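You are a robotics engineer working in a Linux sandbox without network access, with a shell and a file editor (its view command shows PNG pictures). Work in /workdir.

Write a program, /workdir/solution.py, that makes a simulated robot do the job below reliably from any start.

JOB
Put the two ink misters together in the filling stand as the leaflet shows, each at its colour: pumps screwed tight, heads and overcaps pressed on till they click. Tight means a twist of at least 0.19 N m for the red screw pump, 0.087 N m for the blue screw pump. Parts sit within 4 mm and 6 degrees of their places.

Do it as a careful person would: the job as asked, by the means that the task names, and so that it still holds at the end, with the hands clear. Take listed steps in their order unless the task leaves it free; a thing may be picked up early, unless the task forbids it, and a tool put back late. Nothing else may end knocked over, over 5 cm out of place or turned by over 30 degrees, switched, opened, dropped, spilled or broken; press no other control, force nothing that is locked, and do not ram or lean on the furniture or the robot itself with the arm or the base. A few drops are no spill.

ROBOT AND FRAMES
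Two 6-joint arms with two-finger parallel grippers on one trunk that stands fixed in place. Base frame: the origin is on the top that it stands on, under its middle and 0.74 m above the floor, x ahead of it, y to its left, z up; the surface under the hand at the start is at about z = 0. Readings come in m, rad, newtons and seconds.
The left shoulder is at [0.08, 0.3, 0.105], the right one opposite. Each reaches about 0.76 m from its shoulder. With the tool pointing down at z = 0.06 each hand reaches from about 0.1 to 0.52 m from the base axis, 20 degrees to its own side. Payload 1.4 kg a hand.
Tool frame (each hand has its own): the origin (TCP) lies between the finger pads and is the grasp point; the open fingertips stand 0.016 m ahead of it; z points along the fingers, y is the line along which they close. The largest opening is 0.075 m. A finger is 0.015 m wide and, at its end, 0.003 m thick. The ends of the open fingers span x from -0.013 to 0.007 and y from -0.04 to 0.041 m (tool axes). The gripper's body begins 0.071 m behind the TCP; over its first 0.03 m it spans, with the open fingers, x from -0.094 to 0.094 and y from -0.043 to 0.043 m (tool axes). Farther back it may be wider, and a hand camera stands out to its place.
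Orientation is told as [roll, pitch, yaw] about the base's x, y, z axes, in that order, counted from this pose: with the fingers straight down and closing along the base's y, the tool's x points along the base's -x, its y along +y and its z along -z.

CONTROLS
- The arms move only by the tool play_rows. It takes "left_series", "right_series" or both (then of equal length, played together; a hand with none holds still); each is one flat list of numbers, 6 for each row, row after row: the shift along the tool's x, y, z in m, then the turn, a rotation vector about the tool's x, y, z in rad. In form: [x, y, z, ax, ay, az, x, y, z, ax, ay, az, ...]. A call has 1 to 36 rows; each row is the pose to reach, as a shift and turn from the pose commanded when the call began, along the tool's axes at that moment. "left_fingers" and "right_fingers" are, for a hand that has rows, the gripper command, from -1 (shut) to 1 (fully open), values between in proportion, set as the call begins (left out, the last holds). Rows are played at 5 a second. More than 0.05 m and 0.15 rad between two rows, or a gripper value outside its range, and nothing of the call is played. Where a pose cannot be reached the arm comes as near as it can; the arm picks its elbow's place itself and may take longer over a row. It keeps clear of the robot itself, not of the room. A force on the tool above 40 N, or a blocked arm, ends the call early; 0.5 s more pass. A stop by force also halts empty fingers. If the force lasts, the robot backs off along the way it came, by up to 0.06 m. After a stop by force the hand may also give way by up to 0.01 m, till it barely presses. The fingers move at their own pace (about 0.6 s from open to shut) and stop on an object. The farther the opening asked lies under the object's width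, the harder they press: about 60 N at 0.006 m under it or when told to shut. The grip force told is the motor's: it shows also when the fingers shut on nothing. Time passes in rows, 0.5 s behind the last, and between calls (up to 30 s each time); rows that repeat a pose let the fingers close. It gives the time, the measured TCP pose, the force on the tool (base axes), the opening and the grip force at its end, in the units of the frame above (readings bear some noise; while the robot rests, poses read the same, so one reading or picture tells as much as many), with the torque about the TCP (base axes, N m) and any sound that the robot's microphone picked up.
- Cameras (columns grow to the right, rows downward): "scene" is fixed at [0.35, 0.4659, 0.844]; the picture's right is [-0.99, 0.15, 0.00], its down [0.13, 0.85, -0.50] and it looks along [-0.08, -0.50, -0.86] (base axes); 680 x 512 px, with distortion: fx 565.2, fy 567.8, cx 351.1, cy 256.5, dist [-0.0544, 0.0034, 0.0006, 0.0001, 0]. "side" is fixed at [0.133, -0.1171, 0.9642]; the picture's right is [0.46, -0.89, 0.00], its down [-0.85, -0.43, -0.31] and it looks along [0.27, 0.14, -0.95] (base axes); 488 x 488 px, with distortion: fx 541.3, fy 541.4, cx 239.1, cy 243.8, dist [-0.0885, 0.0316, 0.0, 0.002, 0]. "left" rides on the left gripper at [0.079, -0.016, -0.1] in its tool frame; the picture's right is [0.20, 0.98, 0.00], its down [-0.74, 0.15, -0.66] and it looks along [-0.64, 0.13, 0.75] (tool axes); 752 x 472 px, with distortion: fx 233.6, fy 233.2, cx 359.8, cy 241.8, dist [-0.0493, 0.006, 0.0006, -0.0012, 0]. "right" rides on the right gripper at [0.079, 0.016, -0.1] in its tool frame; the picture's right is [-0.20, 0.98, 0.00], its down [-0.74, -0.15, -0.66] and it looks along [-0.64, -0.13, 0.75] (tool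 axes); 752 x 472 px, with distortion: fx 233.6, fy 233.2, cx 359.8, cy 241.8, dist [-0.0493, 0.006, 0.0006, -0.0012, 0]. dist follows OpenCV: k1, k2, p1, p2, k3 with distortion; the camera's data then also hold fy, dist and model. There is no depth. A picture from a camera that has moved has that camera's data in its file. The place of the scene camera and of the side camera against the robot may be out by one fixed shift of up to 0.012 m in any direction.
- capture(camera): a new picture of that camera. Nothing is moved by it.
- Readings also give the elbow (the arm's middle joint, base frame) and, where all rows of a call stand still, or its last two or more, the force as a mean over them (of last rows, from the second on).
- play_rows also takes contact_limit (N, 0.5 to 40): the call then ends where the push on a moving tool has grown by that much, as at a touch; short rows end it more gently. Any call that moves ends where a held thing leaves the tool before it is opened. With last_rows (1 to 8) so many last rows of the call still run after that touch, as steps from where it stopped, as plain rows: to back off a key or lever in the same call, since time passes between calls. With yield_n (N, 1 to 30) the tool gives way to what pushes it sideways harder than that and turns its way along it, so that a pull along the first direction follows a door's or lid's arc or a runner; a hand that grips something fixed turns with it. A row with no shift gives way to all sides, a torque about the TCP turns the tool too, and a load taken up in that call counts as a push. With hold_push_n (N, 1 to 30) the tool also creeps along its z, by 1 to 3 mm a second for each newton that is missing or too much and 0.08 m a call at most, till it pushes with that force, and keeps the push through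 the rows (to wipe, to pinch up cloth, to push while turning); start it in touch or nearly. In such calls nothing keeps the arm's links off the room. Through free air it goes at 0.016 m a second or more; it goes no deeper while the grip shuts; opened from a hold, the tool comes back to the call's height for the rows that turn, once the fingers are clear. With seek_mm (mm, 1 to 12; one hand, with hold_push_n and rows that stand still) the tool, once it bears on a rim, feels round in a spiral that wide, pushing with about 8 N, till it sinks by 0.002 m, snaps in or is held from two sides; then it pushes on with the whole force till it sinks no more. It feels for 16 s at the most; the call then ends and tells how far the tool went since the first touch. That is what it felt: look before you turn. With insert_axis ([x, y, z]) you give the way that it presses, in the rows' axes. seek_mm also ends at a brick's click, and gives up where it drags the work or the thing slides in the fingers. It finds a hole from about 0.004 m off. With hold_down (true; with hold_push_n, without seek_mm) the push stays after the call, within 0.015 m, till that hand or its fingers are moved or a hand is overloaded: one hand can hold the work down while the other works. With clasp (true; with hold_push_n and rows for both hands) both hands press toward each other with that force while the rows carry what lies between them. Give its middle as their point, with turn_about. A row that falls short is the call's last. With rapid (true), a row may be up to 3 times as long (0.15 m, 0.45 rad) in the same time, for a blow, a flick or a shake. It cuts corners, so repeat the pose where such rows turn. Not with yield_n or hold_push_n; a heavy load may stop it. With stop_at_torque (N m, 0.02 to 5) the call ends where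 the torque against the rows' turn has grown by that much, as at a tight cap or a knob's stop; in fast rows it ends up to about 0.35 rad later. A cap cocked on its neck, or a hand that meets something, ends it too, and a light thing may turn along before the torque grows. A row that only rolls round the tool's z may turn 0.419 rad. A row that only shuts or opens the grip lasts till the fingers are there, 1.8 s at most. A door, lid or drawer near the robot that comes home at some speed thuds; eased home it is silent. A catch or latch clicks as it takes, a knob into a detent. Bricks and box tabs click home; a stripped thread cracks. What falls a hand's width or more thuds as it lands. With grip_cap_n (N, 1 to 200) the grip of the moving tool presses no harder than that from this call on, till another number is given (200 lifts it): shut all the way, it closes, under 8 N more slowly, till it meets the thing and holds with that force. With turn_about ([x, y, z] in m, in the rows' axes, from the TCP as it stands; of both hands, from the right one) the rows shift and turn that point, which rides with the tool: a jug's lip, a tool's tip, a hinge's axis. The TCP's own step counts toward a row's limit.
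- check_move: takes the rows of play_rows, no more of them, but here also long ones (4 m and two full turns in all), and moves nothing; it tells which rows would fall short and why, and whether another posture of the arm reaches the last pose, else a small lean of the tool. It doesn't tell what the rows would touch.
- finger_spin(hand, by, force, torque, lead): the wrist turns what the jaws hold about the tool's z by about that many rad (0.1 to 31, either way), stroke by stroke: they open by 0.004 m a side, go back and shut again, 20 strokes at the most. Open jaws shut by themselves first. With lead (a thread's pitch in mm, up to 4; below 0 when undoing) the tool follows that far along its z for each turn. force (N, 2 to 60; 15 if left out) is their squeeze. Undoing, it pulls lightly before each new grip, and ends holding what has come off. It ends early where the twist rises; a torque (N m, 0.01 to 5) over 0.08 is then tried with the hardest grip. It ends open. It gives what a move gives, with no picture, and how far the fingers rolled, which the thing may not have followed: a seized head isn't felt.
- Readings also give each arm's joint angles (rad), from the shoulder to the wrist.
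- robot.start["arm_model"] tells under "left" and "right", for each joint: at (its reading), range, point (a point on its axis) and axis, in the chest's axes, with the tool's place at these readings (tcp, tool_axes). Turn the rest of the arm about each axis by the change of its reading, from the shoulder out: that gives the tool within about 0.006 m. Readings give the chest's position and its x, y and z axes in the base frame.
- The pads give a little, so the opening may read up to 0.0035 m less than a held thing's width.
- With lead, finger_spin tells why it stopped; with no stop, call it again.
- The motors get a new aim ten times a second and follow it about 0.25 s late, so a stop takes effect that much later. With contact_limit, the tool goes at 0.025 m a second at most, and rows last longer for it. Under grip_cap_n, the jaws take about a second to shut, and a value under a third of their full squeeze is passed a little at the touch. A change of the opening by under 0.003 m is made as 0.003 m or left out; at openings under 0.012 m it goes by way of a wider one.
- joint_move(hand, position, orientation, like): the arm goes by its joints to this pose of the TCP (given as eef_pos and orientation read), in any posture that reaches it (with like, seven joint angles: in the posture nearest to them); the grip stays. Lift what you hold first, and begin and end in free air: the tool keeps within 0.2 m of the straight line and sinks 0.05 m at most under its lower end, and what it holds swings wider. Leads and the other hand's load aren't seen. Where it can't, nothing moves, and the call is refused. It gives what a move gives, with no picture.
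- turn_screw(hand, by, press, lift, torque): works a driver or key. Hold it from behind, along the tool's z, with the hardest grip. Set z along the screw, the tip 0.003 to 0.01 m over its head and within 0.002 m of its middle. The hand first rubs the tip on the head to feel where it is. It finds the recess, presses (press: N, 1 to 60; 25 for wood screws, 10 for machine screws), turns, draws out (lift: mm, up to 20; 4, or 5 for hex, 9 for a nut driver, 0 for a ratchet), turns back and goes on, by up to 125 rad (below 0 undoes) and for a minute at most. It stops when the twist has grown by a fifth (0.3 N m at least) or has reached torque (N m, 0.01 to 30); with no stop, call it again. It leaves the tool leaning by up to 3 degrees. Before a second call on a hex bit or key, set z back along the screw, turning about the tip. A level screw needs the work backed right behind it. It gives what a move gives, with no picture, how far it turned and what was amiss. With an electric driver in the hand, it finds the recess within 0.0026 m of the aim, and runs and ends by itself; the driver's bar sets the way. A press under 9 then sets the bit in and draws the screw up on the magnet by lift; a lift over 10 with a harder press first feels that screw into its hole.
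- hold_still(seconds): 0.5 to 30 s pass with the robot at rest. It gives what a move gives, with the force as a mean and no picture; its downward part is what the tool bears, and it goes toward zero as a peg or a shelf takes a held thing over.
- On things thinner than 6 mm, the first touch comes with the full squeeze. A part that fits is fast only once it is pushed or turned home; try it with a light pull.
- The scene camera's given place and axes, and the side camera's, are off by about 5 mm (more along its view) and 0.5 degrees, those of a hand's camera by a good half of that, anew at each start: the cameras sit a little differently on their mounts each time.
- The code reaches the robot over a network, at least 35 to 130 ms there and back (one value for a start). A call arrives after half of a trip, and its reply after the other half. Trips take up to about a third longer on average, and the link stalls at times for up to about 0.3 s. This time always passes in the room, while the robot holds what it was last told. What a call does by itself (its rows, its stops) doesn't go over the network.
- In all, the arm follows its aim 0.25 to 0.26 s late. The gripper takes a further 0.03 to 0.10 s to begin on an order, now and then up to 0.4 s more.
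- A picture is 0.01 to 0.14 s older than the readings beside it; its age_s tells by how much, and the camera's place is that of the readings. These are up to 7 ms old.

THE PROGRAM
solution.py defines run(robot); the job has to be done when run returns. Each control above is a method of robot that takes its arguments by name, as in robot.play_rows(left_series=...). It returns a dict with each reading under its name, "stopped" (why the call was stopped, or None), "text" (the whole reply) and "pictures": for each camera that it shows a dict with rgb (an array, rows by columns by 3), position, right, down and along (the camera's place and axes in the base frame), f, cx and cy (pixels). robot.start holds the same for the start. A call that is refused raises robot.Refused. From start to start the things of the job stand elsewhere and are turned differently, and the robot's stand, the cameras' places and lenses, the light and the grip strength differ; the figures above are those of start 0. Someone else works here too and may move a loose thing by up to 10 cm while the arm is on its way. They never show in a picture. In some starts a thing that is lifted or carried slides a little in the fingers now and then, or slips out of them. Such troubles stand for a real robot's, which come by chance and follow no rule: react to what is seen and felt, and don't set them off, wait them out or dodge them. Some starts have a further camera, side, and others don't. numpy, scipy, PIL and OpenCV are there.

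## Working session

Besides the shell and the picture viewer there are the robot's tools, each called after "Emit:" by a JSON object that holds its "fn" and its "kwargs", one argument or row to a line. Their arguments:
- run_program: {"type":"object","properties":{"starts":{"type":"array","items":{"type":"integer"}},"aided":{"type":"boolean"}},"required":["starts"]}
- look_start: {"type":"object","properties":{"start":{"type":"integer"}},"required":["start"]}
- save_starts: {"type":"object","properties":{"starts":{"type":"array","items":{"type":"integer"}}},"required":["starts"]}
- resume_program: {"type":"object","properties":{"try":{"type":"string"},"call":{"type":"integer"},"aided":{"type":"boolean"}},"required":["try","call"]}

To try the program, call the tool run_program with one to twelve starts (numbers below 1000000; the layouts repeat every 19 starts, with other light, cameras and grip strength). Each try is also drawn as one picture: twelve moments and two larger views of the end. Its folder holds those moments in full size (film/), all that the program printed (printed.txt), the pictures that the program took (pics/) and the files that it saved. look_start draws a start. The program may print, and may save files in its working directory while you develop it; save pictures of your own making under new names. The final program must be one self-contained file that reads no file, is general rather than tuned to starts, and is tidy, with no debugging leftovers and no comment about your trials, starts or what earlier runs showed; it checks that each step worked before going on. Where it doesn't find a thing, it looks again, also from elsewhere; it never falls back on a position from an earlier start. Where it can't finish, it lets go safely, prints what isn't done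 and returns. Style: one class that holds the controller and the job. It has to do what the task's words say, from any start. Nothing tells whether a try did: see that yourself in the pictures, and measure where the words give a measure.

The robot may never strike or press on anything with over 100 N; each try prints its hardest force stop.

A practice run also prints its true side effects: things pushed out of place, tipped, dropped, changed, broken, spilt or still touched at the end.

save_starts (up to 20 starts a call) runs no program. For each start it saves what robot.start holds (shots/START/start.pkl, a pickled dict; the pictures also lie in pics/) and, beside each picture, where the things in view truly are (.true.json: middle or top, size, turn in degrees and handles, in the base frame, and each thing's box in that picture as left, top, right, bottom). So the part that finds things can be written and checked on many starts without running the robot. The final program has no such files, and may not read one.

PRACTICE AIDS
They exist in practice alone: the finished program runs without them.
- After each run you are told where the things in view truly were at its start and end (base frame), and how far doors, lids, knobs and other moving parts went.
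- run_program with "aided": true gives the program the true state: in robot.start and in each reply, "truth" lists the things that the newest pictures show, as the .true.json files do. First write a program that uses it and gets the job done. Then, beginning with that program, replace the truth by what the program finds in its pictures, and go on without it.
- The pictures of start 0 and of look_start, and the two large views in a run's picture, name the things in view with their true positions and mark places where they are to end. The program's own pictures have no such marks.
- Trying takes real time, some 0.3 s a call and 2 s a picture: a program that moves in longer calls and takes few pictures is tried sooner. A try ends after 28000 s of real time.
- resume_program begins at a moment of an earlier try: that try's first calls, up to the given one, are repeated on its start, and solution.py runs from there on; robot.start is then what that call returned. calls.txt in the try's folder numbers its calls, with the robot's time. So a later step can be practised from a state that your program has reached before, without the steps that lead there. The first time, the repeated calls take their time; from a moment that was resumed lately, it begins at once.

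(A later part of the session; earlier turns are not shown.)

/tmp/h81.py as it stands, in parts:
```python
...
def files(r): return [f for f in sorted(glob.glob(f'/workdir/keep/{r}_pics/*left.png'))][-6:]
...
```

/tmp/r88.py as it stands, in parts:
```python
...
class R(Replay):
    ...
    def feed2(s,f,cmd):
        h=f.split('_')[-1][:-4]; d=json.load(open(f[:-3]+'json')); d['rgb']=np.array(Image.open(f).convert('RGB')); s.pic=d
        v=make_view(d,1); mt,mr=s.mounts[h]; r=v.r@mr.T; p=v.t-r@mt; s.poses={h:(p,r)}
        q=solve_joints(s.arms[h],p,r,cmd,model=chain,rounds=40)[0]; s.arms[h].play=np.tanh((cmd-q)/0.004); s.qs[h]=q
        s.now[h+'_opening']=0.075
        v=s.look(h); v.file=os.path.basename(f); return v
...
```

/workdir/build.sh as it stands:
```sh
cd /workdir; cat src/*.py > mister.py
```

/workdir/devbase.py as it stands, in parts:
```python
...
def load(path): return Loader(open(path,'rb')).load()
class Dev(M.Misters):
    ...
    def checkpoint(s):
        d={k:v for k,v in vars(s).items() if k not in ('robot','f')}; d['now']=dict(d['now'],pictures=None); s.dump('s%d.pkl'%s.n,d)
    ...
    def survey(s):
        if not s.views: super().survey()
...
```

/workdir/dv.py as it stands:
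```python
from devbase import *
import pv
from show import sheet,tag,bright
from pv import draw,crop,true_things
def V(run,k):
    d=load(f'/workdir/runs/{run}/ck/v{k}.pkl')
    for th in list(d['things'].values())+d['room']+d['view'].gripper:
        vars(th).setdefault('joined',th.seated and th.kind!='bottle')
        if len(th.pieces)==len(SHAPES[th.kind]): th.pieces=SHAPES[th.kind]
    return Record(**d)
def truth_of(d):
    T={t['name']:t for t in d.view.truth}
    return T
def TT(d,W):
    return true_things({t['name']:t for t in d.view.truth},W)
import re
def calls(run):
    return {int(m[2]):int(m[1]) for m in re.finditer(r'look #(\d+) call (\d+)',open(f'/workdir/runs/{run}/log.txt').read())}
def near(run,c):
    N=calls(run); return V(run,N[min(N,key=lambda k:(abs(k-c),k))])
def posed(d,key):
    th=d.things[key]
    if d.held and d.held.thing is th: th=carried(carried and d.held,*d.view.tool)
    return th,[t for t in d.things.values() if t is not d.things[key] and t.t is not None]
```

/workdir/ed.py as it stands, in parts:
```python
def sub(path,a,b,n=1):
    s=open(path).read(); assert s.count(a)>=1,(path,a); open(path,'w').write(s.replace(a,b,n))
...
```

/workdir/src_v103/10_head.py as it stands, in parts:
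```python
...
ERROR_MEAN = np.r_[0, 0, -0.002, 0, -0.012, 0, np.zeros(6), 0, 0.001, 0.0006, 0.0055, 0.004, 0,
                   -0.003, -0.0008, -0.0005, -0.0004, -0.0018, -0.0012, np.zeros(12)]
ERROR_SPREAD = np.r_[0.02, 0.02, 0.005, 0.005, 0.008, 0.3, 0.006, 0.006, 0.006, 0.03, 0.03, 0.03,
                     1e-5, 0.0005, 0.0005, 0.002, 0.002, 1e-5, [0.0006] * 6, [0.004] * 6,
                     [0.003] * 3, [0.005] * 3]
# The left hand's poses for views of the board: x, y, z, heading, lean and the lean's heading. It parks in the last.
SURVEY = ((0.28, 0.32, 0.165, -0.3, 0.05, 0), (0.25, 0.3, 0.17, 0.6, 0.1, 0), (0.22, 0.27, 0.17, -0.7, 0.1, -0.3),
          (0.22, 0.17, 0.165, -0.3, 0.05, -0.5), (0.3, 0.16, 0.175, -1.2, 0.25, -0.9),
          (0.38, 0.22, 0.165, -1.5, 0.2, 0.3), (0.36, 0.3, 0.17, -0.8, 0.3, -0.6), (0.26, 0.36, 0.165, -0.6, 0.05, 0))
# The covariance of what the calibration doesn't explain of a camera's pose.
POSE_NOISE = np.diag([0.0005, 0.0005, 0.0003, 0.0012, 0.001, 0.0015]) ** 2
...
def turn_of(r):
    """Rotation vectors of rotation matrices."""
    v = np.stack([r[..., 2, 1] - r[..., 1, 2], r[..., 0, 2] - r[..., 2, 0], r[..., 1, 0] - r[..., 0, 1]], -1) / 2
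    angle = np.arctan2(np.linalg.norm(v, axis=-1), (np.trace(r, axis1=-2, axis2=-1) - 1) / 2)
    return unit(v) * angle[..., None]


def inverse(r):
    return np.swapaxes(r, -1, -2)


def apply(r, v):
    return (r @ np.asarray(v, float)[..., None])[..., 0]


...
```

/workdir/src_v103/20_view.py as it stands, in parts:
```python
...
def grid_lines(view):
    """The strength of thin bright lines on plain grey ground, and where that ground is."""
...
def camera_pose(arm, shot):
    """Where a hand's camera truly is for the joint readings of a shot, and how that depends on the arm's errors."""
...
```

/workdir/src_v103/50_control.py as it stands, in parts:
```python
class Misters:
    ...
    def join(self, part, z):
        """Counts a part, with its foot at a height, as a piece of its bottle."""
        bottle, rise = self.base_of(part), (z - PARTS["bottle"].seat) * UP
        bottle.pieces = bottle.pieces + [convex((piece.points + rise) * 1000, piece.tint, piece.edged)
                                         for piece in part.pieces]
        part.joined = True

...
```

```bash
cd /workdir && cp /tmp/r88.py /workdir/r88.py && cat > /tmp/r88b.py <<'E'
from r88 import *
import copy
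def run(order,run='103_start88',start=88,hand='right'):
    s=R(run,start); arm=s.arms[hand]; out={}
    for k in order:
        doubt=None
        v=s.feed2(s.files[k+8*(hand=='right')],arm.survey[k]); out[k]=v
        sh=v.shot
        print(k,v.file,v.slack,'plain',int(grid_lines(v)[1].sum()),'sd',np.sqrt(np.diag(np.linalg.inv(sh.information+np.eye(6))))*1000 if v.slack<1 else '', 'err',arm.errors[:6]*1000)
    return out
a=run(range(8)); print(); b=run([3,4,5,6,0,1,2,7])
for k in range(8): print(k,a[k].slack,b[k].slack,(a[k].t-b[k].t)*1000,turn_of(a[k].r@b[k].r.T)*1000)
E
sh py /tmp/r88b.py; for d in runs/*; do n=$(ls $d/pics 2>/dev/null | wc -l); [ $n -gt 40 ] && echo -n "$(basename $d) "; done; echo; ls shots | tr '\n' ' '
```

```text
0 029_right.png 2.0 plain 136354 sd  err [  0.   0.  -2.   0. -12.   0.]
1 031_right.png 0.5 plain 140771 sd [0.69 0.46 0.62 1.61 2.77 0.96] err [ -1.1   -9.21  -2.14   0.31 -12.33  51.99]
2 034_right.png 2.0 plain 126817 sd  err [ -1.1   -9.21  -2.14   0.31 -12.33  51.99]
3 036_right.png 0.5 plain 122244 sd [0.98 0.74 0.75 2.31 3.86 1.47] err [-12.06 -17.69  -1.73  -3.63  -8.72  72.43]
4 039_right.png 0.5 plain 153848 sd [0.57 0.68 0.42 2.76 2.2  0.75] err [-16.05 -17.41   3.09  -5.11  -6.59  84.16]
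5 041_right.png 0.5 plain 136331 sd [0.71 0.67 0.38 2.69 2.45 0.89] err [ -8.56 -11.71   2.    -4.84 -12.16  61.45]
6 043_right.png 2.0 plain 162450 sd  err [ -8.56 -11.71   2.    -4.84 -12.16  61.45]
7 046_right.png 2.0 plain 130621 sd  err [ -8.56 -11.71   2.    -4.84 -12.16  61.45]

3 036_right.png 0.5 plain 122244 sd [0.9  0.64 0.65 1.89 3.47 1.45] err [ -5.89  -5.72  -2.19   0.2  -11.91  55.02]
4 039_right.png 0.5 plain 153848 sd [0.57 0.73 0.44 2.96 2.2  0.74] err [ -5.39   4.59  -1.     0.56 -12.31  31.73]
5 041_right.png 0.5 plain 136331 sd [0.66 0.62 0.38 2.54 2.25 0.84] err [ -3.76   9.9   -1.99   1.3  -11.12   9.27]
6 043_right.png 0.5 plain 162450 sd [0.72 0.45 0.51 2.02 2.64 0.86] err [ -4.88   9.2   -2.94  -3.02 -10.94   3.77]
0 029_right.png 0.5 plain 136354 sd [1.15 0.56 0.91 2.32 4.53 1.03] err [ -2.9   10.43  -3.55  -2.88 -14.23  -0.91]
1 031_right.png 0.5 plain 140771 sd [0.72 0.47 0.6  1.69 2.8  0.97] err [ -2.59  10.54  -4.2   -2.82 -15.57  -0.24]
2 034_right.png 2.0 plain 126817 sd  err [ -2.59  10.54  -4.2   -2.82 -15.57  -0.24]
7 046_right.png 2.0 plain 130621 sd  err [ -2.59  10.54  -4.2   -2.82 -15.57  -0.24]
0 2.0 0.5 [-3.51 -0.41  0.21] [ -6.01   3.44 -54.84]
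1 0.5 0.5 [19.26  0.15 -0.64] [-0.05 -3.06 -0.49]
2 2.0 2.0 [ 8.91 -5.87 -1.16] [ 3.3  -1.52  3.36]
3 0.5 0.5 [ 0.84 -0.82  0.28] [2.03 2.86 1.82]
4 0.5 0.5 [0.16 0.55 0.19] [-2.19  0.7  -0.12]
5 0.5 0.5 [-1.16 -0.03  0.18] [-0.05 -4.04 -0.71]
6 2.0 0.5 [8.77 5.66 1.15] [ 0.55  9.96 -1.17]
7 2.0 2.0 [11.48  1.1   0.96] [-8.31  4.58 -1.28]
098_start81 103_start86 103_start87 103_start88 103_start89 103_start90 104_start91 104_start92 104_start93 104_start94 104_start95 106_start88 
0 1 10 1000 1001 1002 1003 1004 1005 1006 1007 1008 1009 1010 1011 1012 1013 1014 1015 1016 1017 1018 1019 1020 1021 1022 1023 1024 1025 1026 1027 1028 1029 1030 1031 1032 1033 1034 1035 1036 1037 1038 1039 1040 1041 1042 1043 1044 1045 1046 1047 1048 1049 1050 1051 1052 1053 1054 1055 1056 1057 1058 1059 1060 1061 1062 1063 1064 1065 1066 1067 1068 1069 1070 1071 1072 1073 1074 1075 1076 1077 1078 1079 1080 1081 1082 1083 1084 1085 1086 1087 1088 1089 1090 1091 1092 1093 1094 1095 1096 1097 1098 1099 11 12 13 14 15 16 17 18 2 3 4 5 6 7 71 8 80 81 82 85 88 9 92 
```

```bash
cd /workdir && cat ed.py && cat > /tmp/e1.py <<'E'
from ed import *
sub(H,'''SURVEY = ((0.28, 0.32, 0.165, -0.3, 0.05, 0), (0.25, 0.3, 0.17, 0.6, 0.1, 0), (0.22, 0.27, 0.17, -0.7, 0.1, -0.3),
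          (0.22, 0.17, 0.165, -0.3, 0.05, -0.5), (0.3, 0.16, 0.175, -1.2, 0.25, -0.9),
          (0.38, 0.22, 0.165, -1.5, 0.2, 0.3), (0.36, 0.3, 0.17, -0.8, 0.3, -0.6), (0.26, 0.36, 0.165, -0.6, 0.05, 0))''',
'''SURVEY = ((0.22, 0.17, 0.165, -0.3, 0.05, -0.5), (0.3, 0.16, 0.175, -1.2, 0.25, -0.9),
          (0.38, 0.22, 0.165, -1.5, 0.2, 0.3), (0.36, 0.3, 0.17, -0.8, 0.3, -0.6), (0.28, 0.32, 0.165, -0.3, 0.05, 0),
          (0.25, 0.3, 0.17, 0.6, 0.1, 0), (0.22, 0.27, 0.17, -0.7, 0.1, -0.3), (0.26, 0.36, 0.165, -0.6, 0.05, 0))''')
E
sh py /tmp/e1.py && sh build.sh && cat > solution.py <<'E'
import sys; sys.path.insert(0,'/workdir')
from devbase import *
def run(robot):
    s=Dev(robot)
    try: s.survey()
    except RuntimeError as e: print(e)
    s.checkpoint()
    print('sweeps',s.sweeps,'pics',s.pictures,''.join('.' if v.slack<1 else '!' for v in s.views))
E
python3 -c "print([n for n in range(2000,2200) if n%19==12])"
```

```text
def sub(path,a,b,n=1):
    s=open(path).read(); assert s.count(a)>=1,(path,a); open(path,'w').write(s.replace(a,b,n))
def between(path,a,b,new):
    s=open(path).read(); i=s.index(a); j=s.index(b,i) if b else len(s); open(path,'w').write(s[:i]+new+s[j:])
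H,V,S,E,P,C=['/workdir/src/'+n for n in ('10_head.py','20_view.py','30_shapes.py','40_seeing.py','45_planning.py','50_control.py')]
[2007, 2026, 2045, 2064, 2083, 2102, 2121, 2140, 2159, 2178, 2197]
```

Emit:
{"fn": "run_program", "kwargs": {
  "starts": [2007,2026,2045,2064,2083,2102,2121,2140,2159,2178],
  "aided": true
}}

```text
start 2007: the program ran to its end; ended at 51 s after 38 calls; force stops 0; side effects: none; picture: runs/107_start2007/film.png
truly, at the start (base frame, m): filling stand middle [0.294, 0.094, 0.023], turned -20.0 degrees; red spray bottle middle [0.439, 0.13, 0.051], turned -59.0 degrees; blue spray bottle middle [0.415, 0.356, 0.051], turned 101.0 degrees; red screw pump middle [0.425, -0.123, 0.066], turned -90.0 degrees; red spray head middle [0.346, -0.001, 0.015], turned -10.0 degrees; red overcap middle [0.348, 0.306, 0.021], turned -67.0 degrees; blue screw pump middle [0.425, -0.057, 0.066], turned -90.0 degrees; blue spray head middle [0.345, 0.201, 0.015], turned -63.0 degrees; blue overcap middle [0.432, 0.016, 0.021], turned 178.0 degrees; mister project board middle [0.355, 0.15, 0.004], turned -90.0 degrees; pump rack middle [0.425, -0.09, 0.045], turned -90.0 degrees; mister leaflet middle [0.625, 0.15, 0.133], turned -90.0 degrees; folded teal t-shirt middle [0.326, -0.654, 0.01], turned -91.0 degrees; folded teal t-shirt middle [0.321, -0.659, 0.03], turned -89.0 degrees
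truly, at the end (base frame, m): filling stand middle [0.294, 0.094, 0.023], turned -20.0 degrees; red spray bottle middle [0.439, 0.13, 0.051], turned -59.0 degrees; blue spray bottle middle [0.415, 0.356, 0.051], turned 101.0 degrees; red screw pump middle [0.425, -0.123, 0.066], turned -90.0 degrees; red spray head middle [0.346, -0.001, 0.015], turned -10.0 degrees; red overcap middle [0.348, 0.306, 0.021], turned -67.0 degrees; blue screw pump middle [0.425, -0.057, 0.066], turned -90.0 degrees; blue spray head middle [0.345, 0.201, 0.015], turned -63.0 degrees; blue overcap middle [0.432, 0.016, 0.021], turned 178.0 degrees; mister project board middle [0.355, 0.15, 0.004], turned -90.0 degrees; folded teal t-shirt middle [0.321, -0.659, 0.03], turned -89.0 degrees; folded teal t-shirt middle [0.326, -0.654, 0.01], turned -91.0 degrees; pump rack middle [0.425, -0.09, 0.045], turned -90.0 degrees; mister leaflet middle [0.625, 0.15, 0.133], turned -90.0 degrees
sweeps 1 pics 16 ...............!

start 2026: the program ran to its end; ended at 51 s after 38 calls; force stops 0; side effects: none; picture: runs/107_start2026/film.png
truly, at the start (base frame, m): filling stand middle [0.294, 0.094, 0.023], turned -20.0 degrees; red spray bottle middle [0.439, 0.13, 0.051], turned -59.0 degrees; blue spray bottle middle [0.415, 0.356, 0.051], turned 101.0 degrees; red screw pump middle [0.425, -0.123, 0.066], turned -90.0 degrees; red spray head middle [0.346, -0.001, 0.015], turned -10.0 degrees; red overcap middle [0.348, 0.306, 0.021], turned -67.0 degrees; blue screw pump middle [0.425, -0.057, 0.066], turned -90.0 degrees; blue spray head middle [0.345, 0.201, 0.015], turned -63.0 degrees; blue overcap middle [0.432, 0.016, 0.021], turned 178.0 degrees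; mister project board middle [0.355, 0.15, 0.004], turned -90.0 degrees; pump rack middle [0.425, -0.09, 0.045], turned -90.0 degrees; mister leaflet middle [0.625, 0.15, 0.133], turned -90.0 degrees; folded teal t-shirt middle [0.326, -0.654, 0.01], turned -91.0 degrees; folded teal t-shirt middle [0.321, -0.659, 0.03], turned -89.0 degrees
truly, at the end (base frame, m): filling stand middle [0.294, 0.094, 0.023], turned -20.0 degrees; red spray bottle middle [0.439, 0.13, 0.051], turned -59.0 degrees; blue spray bottle middle [0.415, 0.356, 0.051], turned 101.0 degrees; red screw pump middle [0.425, -0.123, 0.066], turned -90.0 degrees; red spray head middle [0.346, -0.001, 0.015], turned -10.0 degrees; red overcap middle [0.348, 0.306, 0.021], turned -67.0 degrees; blue screw pump middle [0.425, -0.057, 0.066], turned -90.0 degrees; blue spray head middle [0.345, 0.201, 0.015], turned -63.0 degrees; blue overcap middle [0.432, 0.016, 0.021], turned 178.0 degrees; mister project board middle [0.355, 0.15, 0.004], turned -90.0 degrees; folded teal t-shirt middle [0.321, -0.659, 0.03], turned -89.0 degrees; folded teal t-shirt middle [0.326, -0.654, 0.01], turned -91.0 degrees; pump rack middle [0.425, -0.09, 0.045], turned -90.0 degrees; mister leaflet middle [0.625, 0.15, 0.133], turned -90.0 degrees
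sweeps 1 pics 16 ................

start 2045: the program ran to its end; ended at 51 s after 38 calls; force stops 0; side effects: none; picture: runs/107_start2045/film.png
truly, at the start (base frame, m): filling stand middle [0.294, 0.094, 0.023], turned -20.0 degrees; red spray bottle middle [0.439, 0.13, 0.051], turned -59.0 degrees; blue spray bottle middle [0.415, 0.356, 0.051], turned 101.0 degrees; red screw pump middle [0.425, -0.123, 0.066], turned -90.0 degrees; red spray head middle [0.346, -0.001, 0.015], turned -10.0 degrees; red overcap middle [0.348, 0.306, 0.021], turned -67.0 degrees; blue screw pump middle [0.425, -0.057, 0.066], turned -90.0 degrees; blue spray head middle [0.345, 0.201, 0.015], turned -63.0 degrees; blue overcap middle [0.432, 0.016, 0.021], turned 178.0 degrees; mister project board middle [0.355, 0.15, 0.004], turned -90.0 degrees; pump rack middle [0.425, -0.09, 0.045], turned -90.0 degrees; mister leaflet middle [0.625, 0.15, 0.133], turned -90.0 degrees; folded teal t-shirt middle [0.326, -0.654, 0.01], turned -91.0 degrees; folded teal t-shirt middle [0.321, -0.659, 0.03], turned -89.0 degrees
truly, at the end (base frame, m): filling stand middle [0.294, 0.094, 0.023], turned -20.0 degrees; red spray bottle middle [0.439, 0.13, 0.051], turned -59.0 degrees; blue spray bottle middle [0.415, 0.356, 0.051], turned 101.0 degrees; red screw pump middle [0.425, -0.123, 0.066], turned -90.0 degrees; red spray head middle [0.346, -0.001, 0.015], turned -10.0 degrees; red overcap middle [0.348, 0.306, 0.021], turned -67.0 degrees; blue screw pump middle [0.425, -0.057, 0.066], turned -90.0 degrees; blue spray head middle [0.345, 0.201, 0.015], turned -63.0 degrees; blue overcap middle [0.432, 0.016, 0.021], turned 178.0 degrees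; mister project board middle [0.355, 0.15, 0.004], turned -90.0 degrees; folded teal t-shirt middle [0.321, -0.659, 0.03], turned -89.0 degrees; folded teal t-shirt middle [0.326, -0.654, 0.01], turned -91.0 degrees; pump rack middle [0.425, -0.09, 0.045], turned -90.0 degrees; mister leaflet middle [0.625, 0.15, 0.133], turned -90.0 degrees
sweeps 1 pics 16 ................

start 2064: the program ran to its end; ended at 54 s after 38 calls; force stops 0; side effects: none; picture: runs/107_start2064/film.png
truly, at the start (base frame, m): filling stand middle [0.294, 0.094, 0.023], turned -20.0 degrees; red spray bottle middle [0.439, 0.13, 0.051], turned -59.0 degrees; blue spray bottle middle [0.415, 0.356, 0.051], turned 101.0 degrees; red screw pump middle [0.425, -0.123, 0.066], turned -90.0 degrees; red spray head middle [0.346, -0.001, 0.015], turned -10.0 degrees; red overcap middle [0.348, 0.306, 0.021], turned -67.0 degrees; blue screw pump middle [0.425, -0.057, 0.066], turned -90.0 degrees; blue spray head middle [0.345, 0.201, 0.015], turned -63.0 degrees; blue overcap middle [0.432, 0.016, 0.021], turned 178.0 degrees; mister project board middle [0.355, 0.15, 0.004], turned -90.0 degrees; pump rack middle [0.425, -0.09, 0.045], turned -90.0 degrees; mister leaflet middle [0.625, 0.15, 0.133], turned -90.0 degrees; folded teal t-shirt middle [0.326, -0.654, 0.01], turned -91.0 degrees; folded teal t-shirt middle [0.321, -0.659, 0.03], turned -89.0 degrees
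truly, at the end (base frame, m): filling stand middle [0.294, 0.094, 0.023], turned -20.0 degrees; red spray bottle middle [0.439, 0.13, 0.051], turned -59.0 degrees; blue spray bottle middle [0.415, 0.356, 0.051], turned 101.0 degrees; red screw pump middle [0.425, -0.123, 0.066], turned -90.0 degrees; red spray head middle [0.346, -0.001, 0.015], turned -10.0 degrees; red overcap middle [0.348, 0.306, 0.021], turned -67.0 degrees; blue screw pump middle [0.425, -0.057, 0.066], turned -90.0 degrees; blue spray head middle [0.345, 0.201, 0.015], turned -63.0 degrees; mister project board middle [0.355, 0.15, 0.004], turned -90.0 degrees; folded teal t-shirt middle [0.321, -0.659, 0.03], turned -89.0 degrees; folded teal t-shirt middle [0.326, -0.654, 0.01], turned -91.0 degrees; pump rack middle [0.425, -0.09, 0.045], turned -90.0 degrees; mister leaflet middle [0.625, 0.15, 0.133], turned -90.0 degrees
sweeps 1 pics 16 ................

start 2083: the program ran to its end; ended at 255 s after 174 calls; force stops 0; side effects: none; picture: runs/107_start2083/film.png
truly, at the start (base frame, m): filling stand middle [0.294, 0.094, 0.023], turned -20.0 degrees; red spray bottle middle [0.439, 0.13, 0.051], turned -59.0 degrees; blue spray bottle middle [0.415, 0.356, 0.051], turned 101.0 degrees; red screw pump middle [0.425, -0.123, 0.066], turned -90.0 degrees; red spray head middle [0.346, -0.001, 0.015], turned -10.0 degrees; red overcap middle [0.348, 0.306, 0.021], turned -67.0 degrees; blue screw pump middle [0.425, -0.057, 0.066], turned -90.0 degrees; blue spray head middle [0.345, 0.201, 0.015], turned -63.0 degrees; blue overcap middle [0.432, 0.016, 0.021], turned 178.0 degrees; mister project board middle [0.355, 0.15, 0.004], turned -90.0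 degrees; pump rack middle [0.425, -0.09, 0.045], turned -90.0 degrees; mister leaflet middle [0.625, 0.15, 0.133], turned -90.0 degrees; folded teal t-shirt middle [0.326, -0.654, 0.01], turned -91.0 degrees; folded teal t-shirt middle [0.321, -0.659, 0.03], turned -89.0 degrees
truly, at the end (base frame, m): filling stand middle [0.294, 0.094, 0.023], turned -20.0 degrees; red spray bottle middle [0.439, 0.13, 0.051], turned -59.0 degrees; blue spray bottle middle [0.415, 0.356, 0.051], turned 101.0 degrees; red screw pump middle [0.425, -0.123, 0.066], turned -90.0 degrees; red spray head middle [0.346, -0.001, 0.015], turned -10.0 degrees; red overcap middle [0.348, 0.306, 0.021], turned -67.0 degrees; blue screw pump middle [0.425, -0.057, 0.066], turned -90.0 degrees; blue spray head middle [0.345, 0.201, 0.015], turned -63.0 degrees; blue overcap middle [0.432, 0.016, 0.021], turned 178.0 degrees; mister project board middle [0.355, 0.15, 0.004], turned -90.0 degrees; folded teal t-shirt middle [0.321, -0.659, 0.03], turned -89.0 degrees; folded teal t-shirt middle [0.326, -0.654, 0.01], turned -91.0 degrees; pump rack middle [0.425, -0.09, 0.045], turned -90.0 degrees; mister leaflet middle [0.625, 0.15, 0.133], turned -90.0 degrees
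the stand isn't found
sweeps 5 pics 80 ............!..!

start 2102: the program ran to its end; ended at 52 s after 38 calls; force stops 0; side effects: none; picture: runs/107_start2102/film.png
truly, at the start (base frame, m): filling stand middle [0.294, 0.094, 0.023], turned -20.0 degrees; red spray bottle middle [0.439, 0.13, 0.051], turned -59.0 degrees; blue spray bottle middle [0.415, 0.356, 0.051], turned 101.0 degrees; red screw pump middle [0.425, -0.123, 0.066], turned -90.0 degrees; red spray head middle [0.346, -0.001, 0.015], turned -10.0 degrees; red overcap middle [0.348, 0.306, 0.021], turned -67.0 degrees; blue screw pump middle [0.425, -0.057, 0.066], turned -90.0 degrees; blue spray head middle [0.345, 0.201, 0.015], turned -63.0 degrees; blue overcap middle [0.432, 0.016, 0.021], turned 178.0 degrees; mister project board middle [0.355, 0.15, 0.004], turned -90.0 degrees; pump rack middle [0.425, -0.09, 0.045], turned -90.0 degrees; mister leaflet middle [0.625, 0.15, 0.133], turned -90.0 degrees; folded teal t-shirt middle [0.326, -0.654, 0.01], turned -91.0 degrees; folded teal t-shirt middle [0.321, -0.659, 0.03], turned -89.0 degrees
truly, at the end (base frame, m): filling stand middle [0.294, 0.094, 0.023], turned -20.0 degrees; red spray bottle middle [0.439, 0.13, 0.051], turned -59.0 degrees; blue spray bottle middle [0.415, 0.356, 0.051], turned 101.0 degrees; red screw pump middle [0.425, -0.123, 0.066], turned -90.0 degrees; red spray head middle [0.346, -0.001, 0.015], turned -10.0 degrees; red overcap middle [0.348, 0.306, 0.021], turned -67.0 degrees; blue screw pump middle [0.425, -0.057, 0.066], turned -90.0 degrees; blue spray head middle [0.345, 0.201, 0.015], turned -63.0 degrees; blue overcap middle [0.432, 0.016, 0.021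], turned 178.0 degrees; mister project board middle [0.355, 0.15, 0.004], turned -90.0 degrees; folded teal t-shirt middle [0.321, -0.659, 0.03], turned -89.0 degrees; folded teal t-shirt middle [0.326, -0.654, 0.01], turned -91.0 degrees; pump rack middle [0.425, -0.09, 0.045], turned -90.0 degrees; mister leaflet middle [0.625, 0.15, 0.133], turned -90.0 degrees
sweeps 1 pics 16 ...............!

start 2121: the program ran to its end; ended at 53 s after 38 calls; force stops 0; side effects: none; picture: runs/107_start2121/film.png
truly, at the start (base frame, m): filling stand middle [0.294, 0.094, 0.023], turned -20.0 degrees; red spray bottle middle [0.439, 0.13, 0.051], turned -59.0 degrees; blue spray bottle middle [0.415, 0.356, 0.051], turned 101.0 degrees; red screw pump middle [0.425, -0.123, 0.066], turned -90.0 degrees; red spray head middle [0.346, -0.001, 0.015], turned -10.0 degrees; red overcap middle [0.348, 0.306, 0.021], turned -67.0 degrees; blue screw pump middle [0.425, -0.057, 0.066], turned -90.0 degrees; blue spray head middle [0.345, 0.201, 0.015], turned -63.0 degrees; blue overcap middle [0.432, 0.016, 0.021], turned 178.0 degrees; mister project board middle [0.355, 0.15, 0.004], turned -90.0 degrees; pump rack middle [0.425, -0.09, 0.045], turned -90.0 degrees; mister leaflet middle [0.625, 0.15, 0.133], turned -90.0 degrees; folded teal t-shirt middle [0.326, -0.654, 0.01], turned -91.0 degrees; folded teal t-shirt middle [0.321, -0.659, 0.03], turned -89.0 degrees
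truly, at the end (base frame, m): filling stand middle [0.294, 0.094, 0.023], turned -20.0 degrees; red spray bottle middle [0.439, 0.13, 0.051], turned -59.0 degrees; blue spray bottle middle [0.415, 0.356, 0.051], turned 101.0 degrees; red screw pump middle [0.425, -0.123, 0.066], turned -90.0 degrees; red spray head middle [0.346, -0.001, 0.015], turned -10.0 degrees; red overcap middle [0.348, 0.306, 0.021], turned -67.0 degrees; blue screw pump middle [0.425, -0.057, 0.066], turned -90.0 degrees; blue spray head middle [0.345, 0.201, 0.015], turned -63.0 degrees; blue overcap middle [0.432, 0.016, 0.021], turned 178.0 degrees; mister project board middle [0.355, 0.15, 0.004], turned -90.0 degrees; folded teal t-shirt middle [0.321, -0.659, 0.03], turned -89.0 degrees; folded teal t-shirt middle [0.326, -0.654, 0.01], turned -91.0 degrees; pump rack middle [0.425, -0.09, 0.045], turned -90.0 degrees; mister leaflet middle [0.625, 0.15, 0.133], turned -90.0 degrees
sweeps 1 pics 16 ................

start 2140: the program ran to its end; ended at 253 s after 174 calls; force stops 0; side effects: none; picture: runs/107_start2140/film.png
truly, at the start (base frame, m): filling stand middle [0.294, 0.094, 0.023], turned -20.0 degrees; red spray bottle middle [0.439, 0.13, 0.051], turned -59.0 degrees; blue spray bottle middle [0.415, 0.356, 0.051], turned 101.0 degrees; red screw pump middle [0.425, -0.123, 0.066], turned -90.0 degrees; red spray head middle [0.346, -0.001, 0.015], turned -10.0 degrees; red overcap middle [0.348, 0.306, 0.021], turned -67.0 degrees; blue screw pump middle [0.425, -0.057, 0.066], turned -90.0 degrees; blue spray head middle [0.345, 0.201, 0.015], turned -63.0 degrees; blue overcap middle [0.432, 0.016, 0.021], turned 178.0 degrees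; mister project board middle [0.355, 0.15, 0.004], turned -90.0 degrees; pump rack middle [0.425, -0.09, 0.045], turned -90.0 degrees; mister leaflet middle [0.625, 0.15, 0.133], turned -90.0 degrees; folded teal t-shirt middle [0.326, -0.654, 0.01], turned -91.0 degrees; folded teal t-shirt middle [0.321, -0.659, 0.03], turned -89.0 degrees
truly, at the end (base frame, m): filling stand middle [0.294, 0.094, 0.023], turned -20.0 degrees; red spray bottle middle [0.439, 0.13, 0.051], turned -59.0 degrees; blue spray bottle middle [0.415, 0.356, 0.051], turned 101.0 degrees; red screw pump middle [0.425, -0.123, 0.066], turned -90.0 degrees; red spray head middle [0.346, -0.001, 0.015], turned -10.0 degrees; red overcap middle [0.348, 0.306, 0.021], turned -67.0 degrees; blue screw pump middle [0.425, -0.057, 0.066], turned -90.0 degrees; blue spray head middle [0.345, 0.201, 0.015], turned -63.0 degrees; blue overcap middle [0.432, 0.016, 0.021], turned 178.0 degrees; mister project board middle [0.355, 0.15, 0.004], turned -90.0 degrees; folded teal t-shirt middle [0.321, -0.659, 0.03], turned -89.0 degrees; folded teal t-shirt middle [0.326, -0.654, 0.01], turned -91.0 degrees; pump rack middle [0.425, -0.09, 0.045], turned -90.0 degrees; mister leaflet middle [0.625, 0.15, 0.133], turned -90.0 degrees
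the stand isn't found
sweeps 5 pics 80 ...........!..!!

start 2159: the program ran to its end; ended at 54 s after 38 calls; force stops 0; side effects: none; picture: runs/107_start2159/film.png
truly, at the start (base frame, m): filling stand middle [0.294, 0.094, 0.023], turned -20.0 degrees; red spray bottle middle [0.439, 0.13, 0.051], turned -59.0 degrees; blue spray bottle middle [0.415, 0.356, 0.051], turned 101.0 degrees; red screw pump middle [0.425, -0.123, 0.066], turned -90.0 degrees; red spray head middle [0.346, -0.001, 0.015], turned -10.0 degrees; red overcap middle [0.348, 0.306, 0.021], turned -67.0 degrees; blue screw pump middle [0.425, -0.057, 0.066], turned -90.0 degrees; blue spray head middle [0.345, 0.201, 0.015], turned -63.0 degrees; blue overcap middle [0.432, 0.016, 0.021], turned 178.0 degrees; mister project board middle [0.355, 0.15, 0.004], turned -90.0 degrees; pump rack middle [0.425, -0.09, 0.045], turned -90.0 degrees; mister leaflet middle [0.625, 0.15, 0.133], turned -90.0 degrees; folded teal t-shirt middle [0.326, -0.654, 0.01], turned -91.0 degrees; folded teal t-shirt middle [0.321, -0.659, 0.03], turned -89.0 degrees
truly, at the end (base frame, m): filling stand middle [0.294, 0.094, 0.023], turned -20.0 degrees; red spray bottle middle [0.439, 0.13, 0.051], turned -59.0 degrees; blue spray bottle middle [0.415, 0.356, 0.051], turned 101.0 degrees; red screw pump middle [0.425, -0.123, 0.066], turned -90.0 degrees; red spray head middle [0.346, -0.001, 0.015], turned -10.0 degrees; red overcap middle [0.348, 0.306, 0.021], turned -67.0 degrees; blue screw pump middle [0.425, -0.057, 0.066], turned -90.0 degrees; blue spray head middle [0.345, 0.201, 0.015], turned -63.0 degrees; mister project board middle [0.355, 0.15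, 0.004], turned -90.0 degrees; folded teal t-shirt middle [0.321, -0.659, 0.03], turned -89.0 degrees; folded teal t-shirt middle [0.326, -0.654, 0.01], turned -91.0 degrees; pump rack middle [0.425, -0.09, 0.045], turned -90.0 degrees; mister leaflet middle [0.625, 0.15, 0.133], turned -90.0 degrees
sweeps 1 pics 16 ................

start 2178: the program ran to its end; ended at 52 s after 38 calls; force stops 0; side effects: none; picture: runs/107_start2178/film.png
truly, at the start (base frame, m): filling stand middle [0.294, 0.094, 0.023], turned -20.0 degrees; red spray bottle middle [0.439, 0.13, 0.051], turned -59.0 degrees; blue spray bottle middle [0.415, 0.356, 0.051], turned 101.0 degrees; red screw pump middle [0.425, -0.123, 0.066], turned -90.0 degrees; red spray head middle [0.346, -0.001, 0.015], turned -10.0 degrees; red overcap middle [0.348, 0.306, 0.021], turned -67.0 degrees; blue screw pump middle [0.425, -0.057, 0.066], turned -90.0 degrees; blue spray head middle [0.345, 0.201, 0.015], turned -63.0 degrees; blue overcap middle [0.432, 0.016, 0.021], turned 178.0 degrees; mister project board middle [0.355, 0.15, 0.004], turned -90.0 degrees; pump rack middle [0.425, -0.09, 0.045], turned -90.0 degrees; mister leaflet middle [0.625, 0.15, 0.133], turned -90.0 degrees; folded teal t-shirt middle [0.326, -0.654, 0.01], turned -91.0 degrees; folded teal t-shirt middle [0.321, -0.659, 0.03], turned -89.0 degrees
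truly, at the end (base frame, m): filling stand middle [0.294, 0.094, 0.023], turned -20.0 degrees; red spray bottle middle [0.439, 0.13, 0.051], turned -59.0 degrees; blue spray bottle middle [0.415, 0.356, 0.051], turned 101.0 degrees; red screw pump middle [0.425, -0.123, 0.066], turned -90.0 degrees; red spray head middle [0.346, -0.001, 0.015], turned -10.0 degrees; red overcap middle [0.348, 0.306, 0.021], turned -67.0 degrees; blue screw pump middle [0.425, -0.057, 0.066], turned -90.0 degrees; blue spray head middle [0.345, 0.201, 0.015], turned -63.0 degrees; blue overcap middle [0.432, 0.016, 0.021], turned 178.0 degrees; mister project board middle [0.355, 0.15, 0.004], turned -90.0 degrees; folded teal t-shirt middle [0.321, -0.659, 0.03], turned -89.0 degrees; pump rack middle [0.425, -0.09, 0.045], turned -90.0 degrees; folded teal t-shirt middle [0.326, -0.654, 0.01], turned -91.0 degrees; mister leaflet middle [0.625, 0.15, 0.133], turned -90.0 degrees
sweeps 1 pics 16 ................
```

```bash
cd /workdir && cp solution.py /tmp/survey_only.py; cp cand_v103.py solution.py
```

```text
(no output)
```

```bash
cd /workdir && cat > /tmp/c1.py <<'E'
from dv import *
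import glob
def cost(arm):
    shots = Record(**{key: np.array([vars(shot)[key] for shot in arm.shots]) for key in vars(arm.shots[0])})
    weights = np.linalg.inv(np.linalg.inv(shots.information + np.eye(6)) + POSE_NOISE)
    t, r, j = camera_pose(arm, shots)
    miss = np.c_[shots.t - t, turn_of(shots.r @ inverse(r))]
    return (miss * apply(weights, miss)).sum(1), (((arm.errors-ERROR_MEAN)/ERROR_SPREAD)**2).sum()
if __name__=='__main__':
  for d in sorted(glob.glob('/workdir/runs/107_*')):
    s=Record(**load(d+'/ck/s38.pkl'))
    print(d[-9:],''.join('.' if v.slack<1 else '!' for v in s.views))
    for h,arm in s.arms.items():
        c,p=cost(arm); print('  ',h,arm.errors[:12]*1000,'chi',c,'prior %.1f'%p)
E
cp /tmp/c1.py c1.py; sh py /tmp/c1.py
```

```text
start2007 ...............!
   left [  1.44   9.4   -3.47   0.2  -23.64  -0.57   0.03   3.75   0.58  10.84  23.95  16.8 ] chi [4.61 6.97 7.39 3.57 1.38 5.3  0.89 3.96] prior 10.6
   right [ -1.44  11.58  -1.84   4.67 -19.06  -1.76  -0.14  -2.78   0.47   2.53 -14.37 -56.83] chi [2.25 0.56 0.36 0.86 1.36 0.34 1.25] prior 10.7
start2026 ................
   left [ -2.35 -10.54  -4.18  -0.84 -22.82  -6.37   0.01   5.48   1.19   6.58  24.61  26.36] chi [0.29 1.09 1.58 0.94 0.63 0.7  1.51 0.9 ] prior 8.1
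   right [  0.33  -8.83  -4.6   -0.83 -20.39  -5.09  -0.03   3.34   0.83   0.42 -19.43 -63.05] chi [0.51 0.15 0.42 2.03 1.22 0.38 0.34 1.53] prior 9.6
start2045 ................
   left [ -2.1    9.12  -2.11  -0.24 -21.66  -4.02   0.1    6.03   0.96   5.82  25.44  23.76] chi [0.86 2.24 0.84 1.25 2.73 0.97 2.01 1.85] prior 7.9
   right [ -0.23  11.7   -3.21  -0.12 -20.19  -6.05  -0.04   2.23   0.06   2.06 -18.39 -58.04] chi [1.17 0.67 0.3  1.18 1.22 0.27 0.46 0.89] prior 9.1
start2064 ................
   left [ -1.98   8.98  -2.67  -1.34 -21.95  -5.51   0.08   4.75   0.13   7.29  26.13  25.95] chi [0.76 0.66 0.27 0.53 1.6  1.56 0.22 1.57] prior 5.9
   right [ -0.01  11.37  -4.62   0.73 -20.82  -3.41   0.05   2.7    1.34   1.44 -16.46 -57.14] chi [0.45 0.98 0.27 0.23 0.9  0.25 0.75 0.19] prior 7.7
start2083 ............!!!!
   left [ -1.33   8.89  -2.82  -0.72 -22.63  -5.12   0.08   5.54   0.59   6.77  25.65  26.5 ] chi [0.87 0.38 0.56 2.8  1.21 0.85 0.8  2.01] prior 7.2
   right [-11.52   4.97   1.14   1.61 -15.69  15.97   0.23  -5.64  -1.1   26.69  -5.12 -43.19] chi [24.09 24.5   5.54  4.03] prior 33.3
start2102 ...............!
   left [ -1.97   9.79  -1.98   1.67 -22.87  -3.88   0.15   6.87   0.38   5.38  24.48  22.98] chi [1.31 1.66 1.04 2.63 0.68 2.05 1.23 1.42] prior 11.5
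   right [  0.28  11.07  -4.8    0.48 -20.83  -3.61  -0.05   0.09   0.13   3.1  -19.35 -53.26] chi [0.93 1.04 0.99 0.96 1.74 0.51 0.63] prior 9.4
start2121 ................
   left [ -1.87   9.27  -3.57  -0.35 -23.68  -5.29   0.11   4.75   1.16   6.55  24.77  20.35] chi [0.39 1.08 0.32 0.75 0.61 0.18 0.27 0.74] prior 7.2
   right [ -0.89  10.83  -4.89  -1.48 -19.42  -1.55   0.13   0.97   0.55   0.69 -16.63 -53.46] chi [0.41 0.96 1.06 0.38 1.98 0.97 1.69 1.71] prior 7.1
start2140 ...........!!.!!
   left [  3.32   9.27  -2.55   0.18 -26.12   1.6   -0.03   3.06   1.12  13.46  23.27  14.82] chi [ 4.99 10.14 11.5   2.92  3.73  9.26  4.71  6.11] prior 9.7
   right [-10.54 -35.88  -3.28   4.14 -22.3   67.65   0.47  -5.97   2.45  22.54   2.69   9.32] chi [0.18 3.49 4.02 6.05] prior 54.0
start2159 ................
   left [  0.71   9.03  -3.59  -0.28 -23.52  -1.58   0.04   4.34   1.42   9.31  23.48  18.95] chi [ 2.74  2.52 10.29  0.86  6.22  3.74  0.75  1.02] prior 8.7
   right [  0.98  11.07  -5.57  -1.92 -19.44  -8.13  -0.01   2.34   1.44   1.44 -21.64 -61.06] chi [0.31 1.08 0.6  1.5  0.91 0.2  0.46 0.53] prior 8.9
start2178 ................
   left [ -2.     8.24  -3.75  -1.3  -22.85  -6.22   0.09   5.92   0.91   6.07  24.9   25.47] chi [0.63 1.97 1.85 0.48 1.08 0.71 0.38 1.11] prior 7.2
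   right [ -0.02  10.7   -5.09  -1.37 -20.5   -4.6    0.     1.92   0.89   1.67 -17.64 -56.56] chi [1.03 1.4  0.94 2.49 0.26 0.35 0.63 0.22] prior 8.7
```

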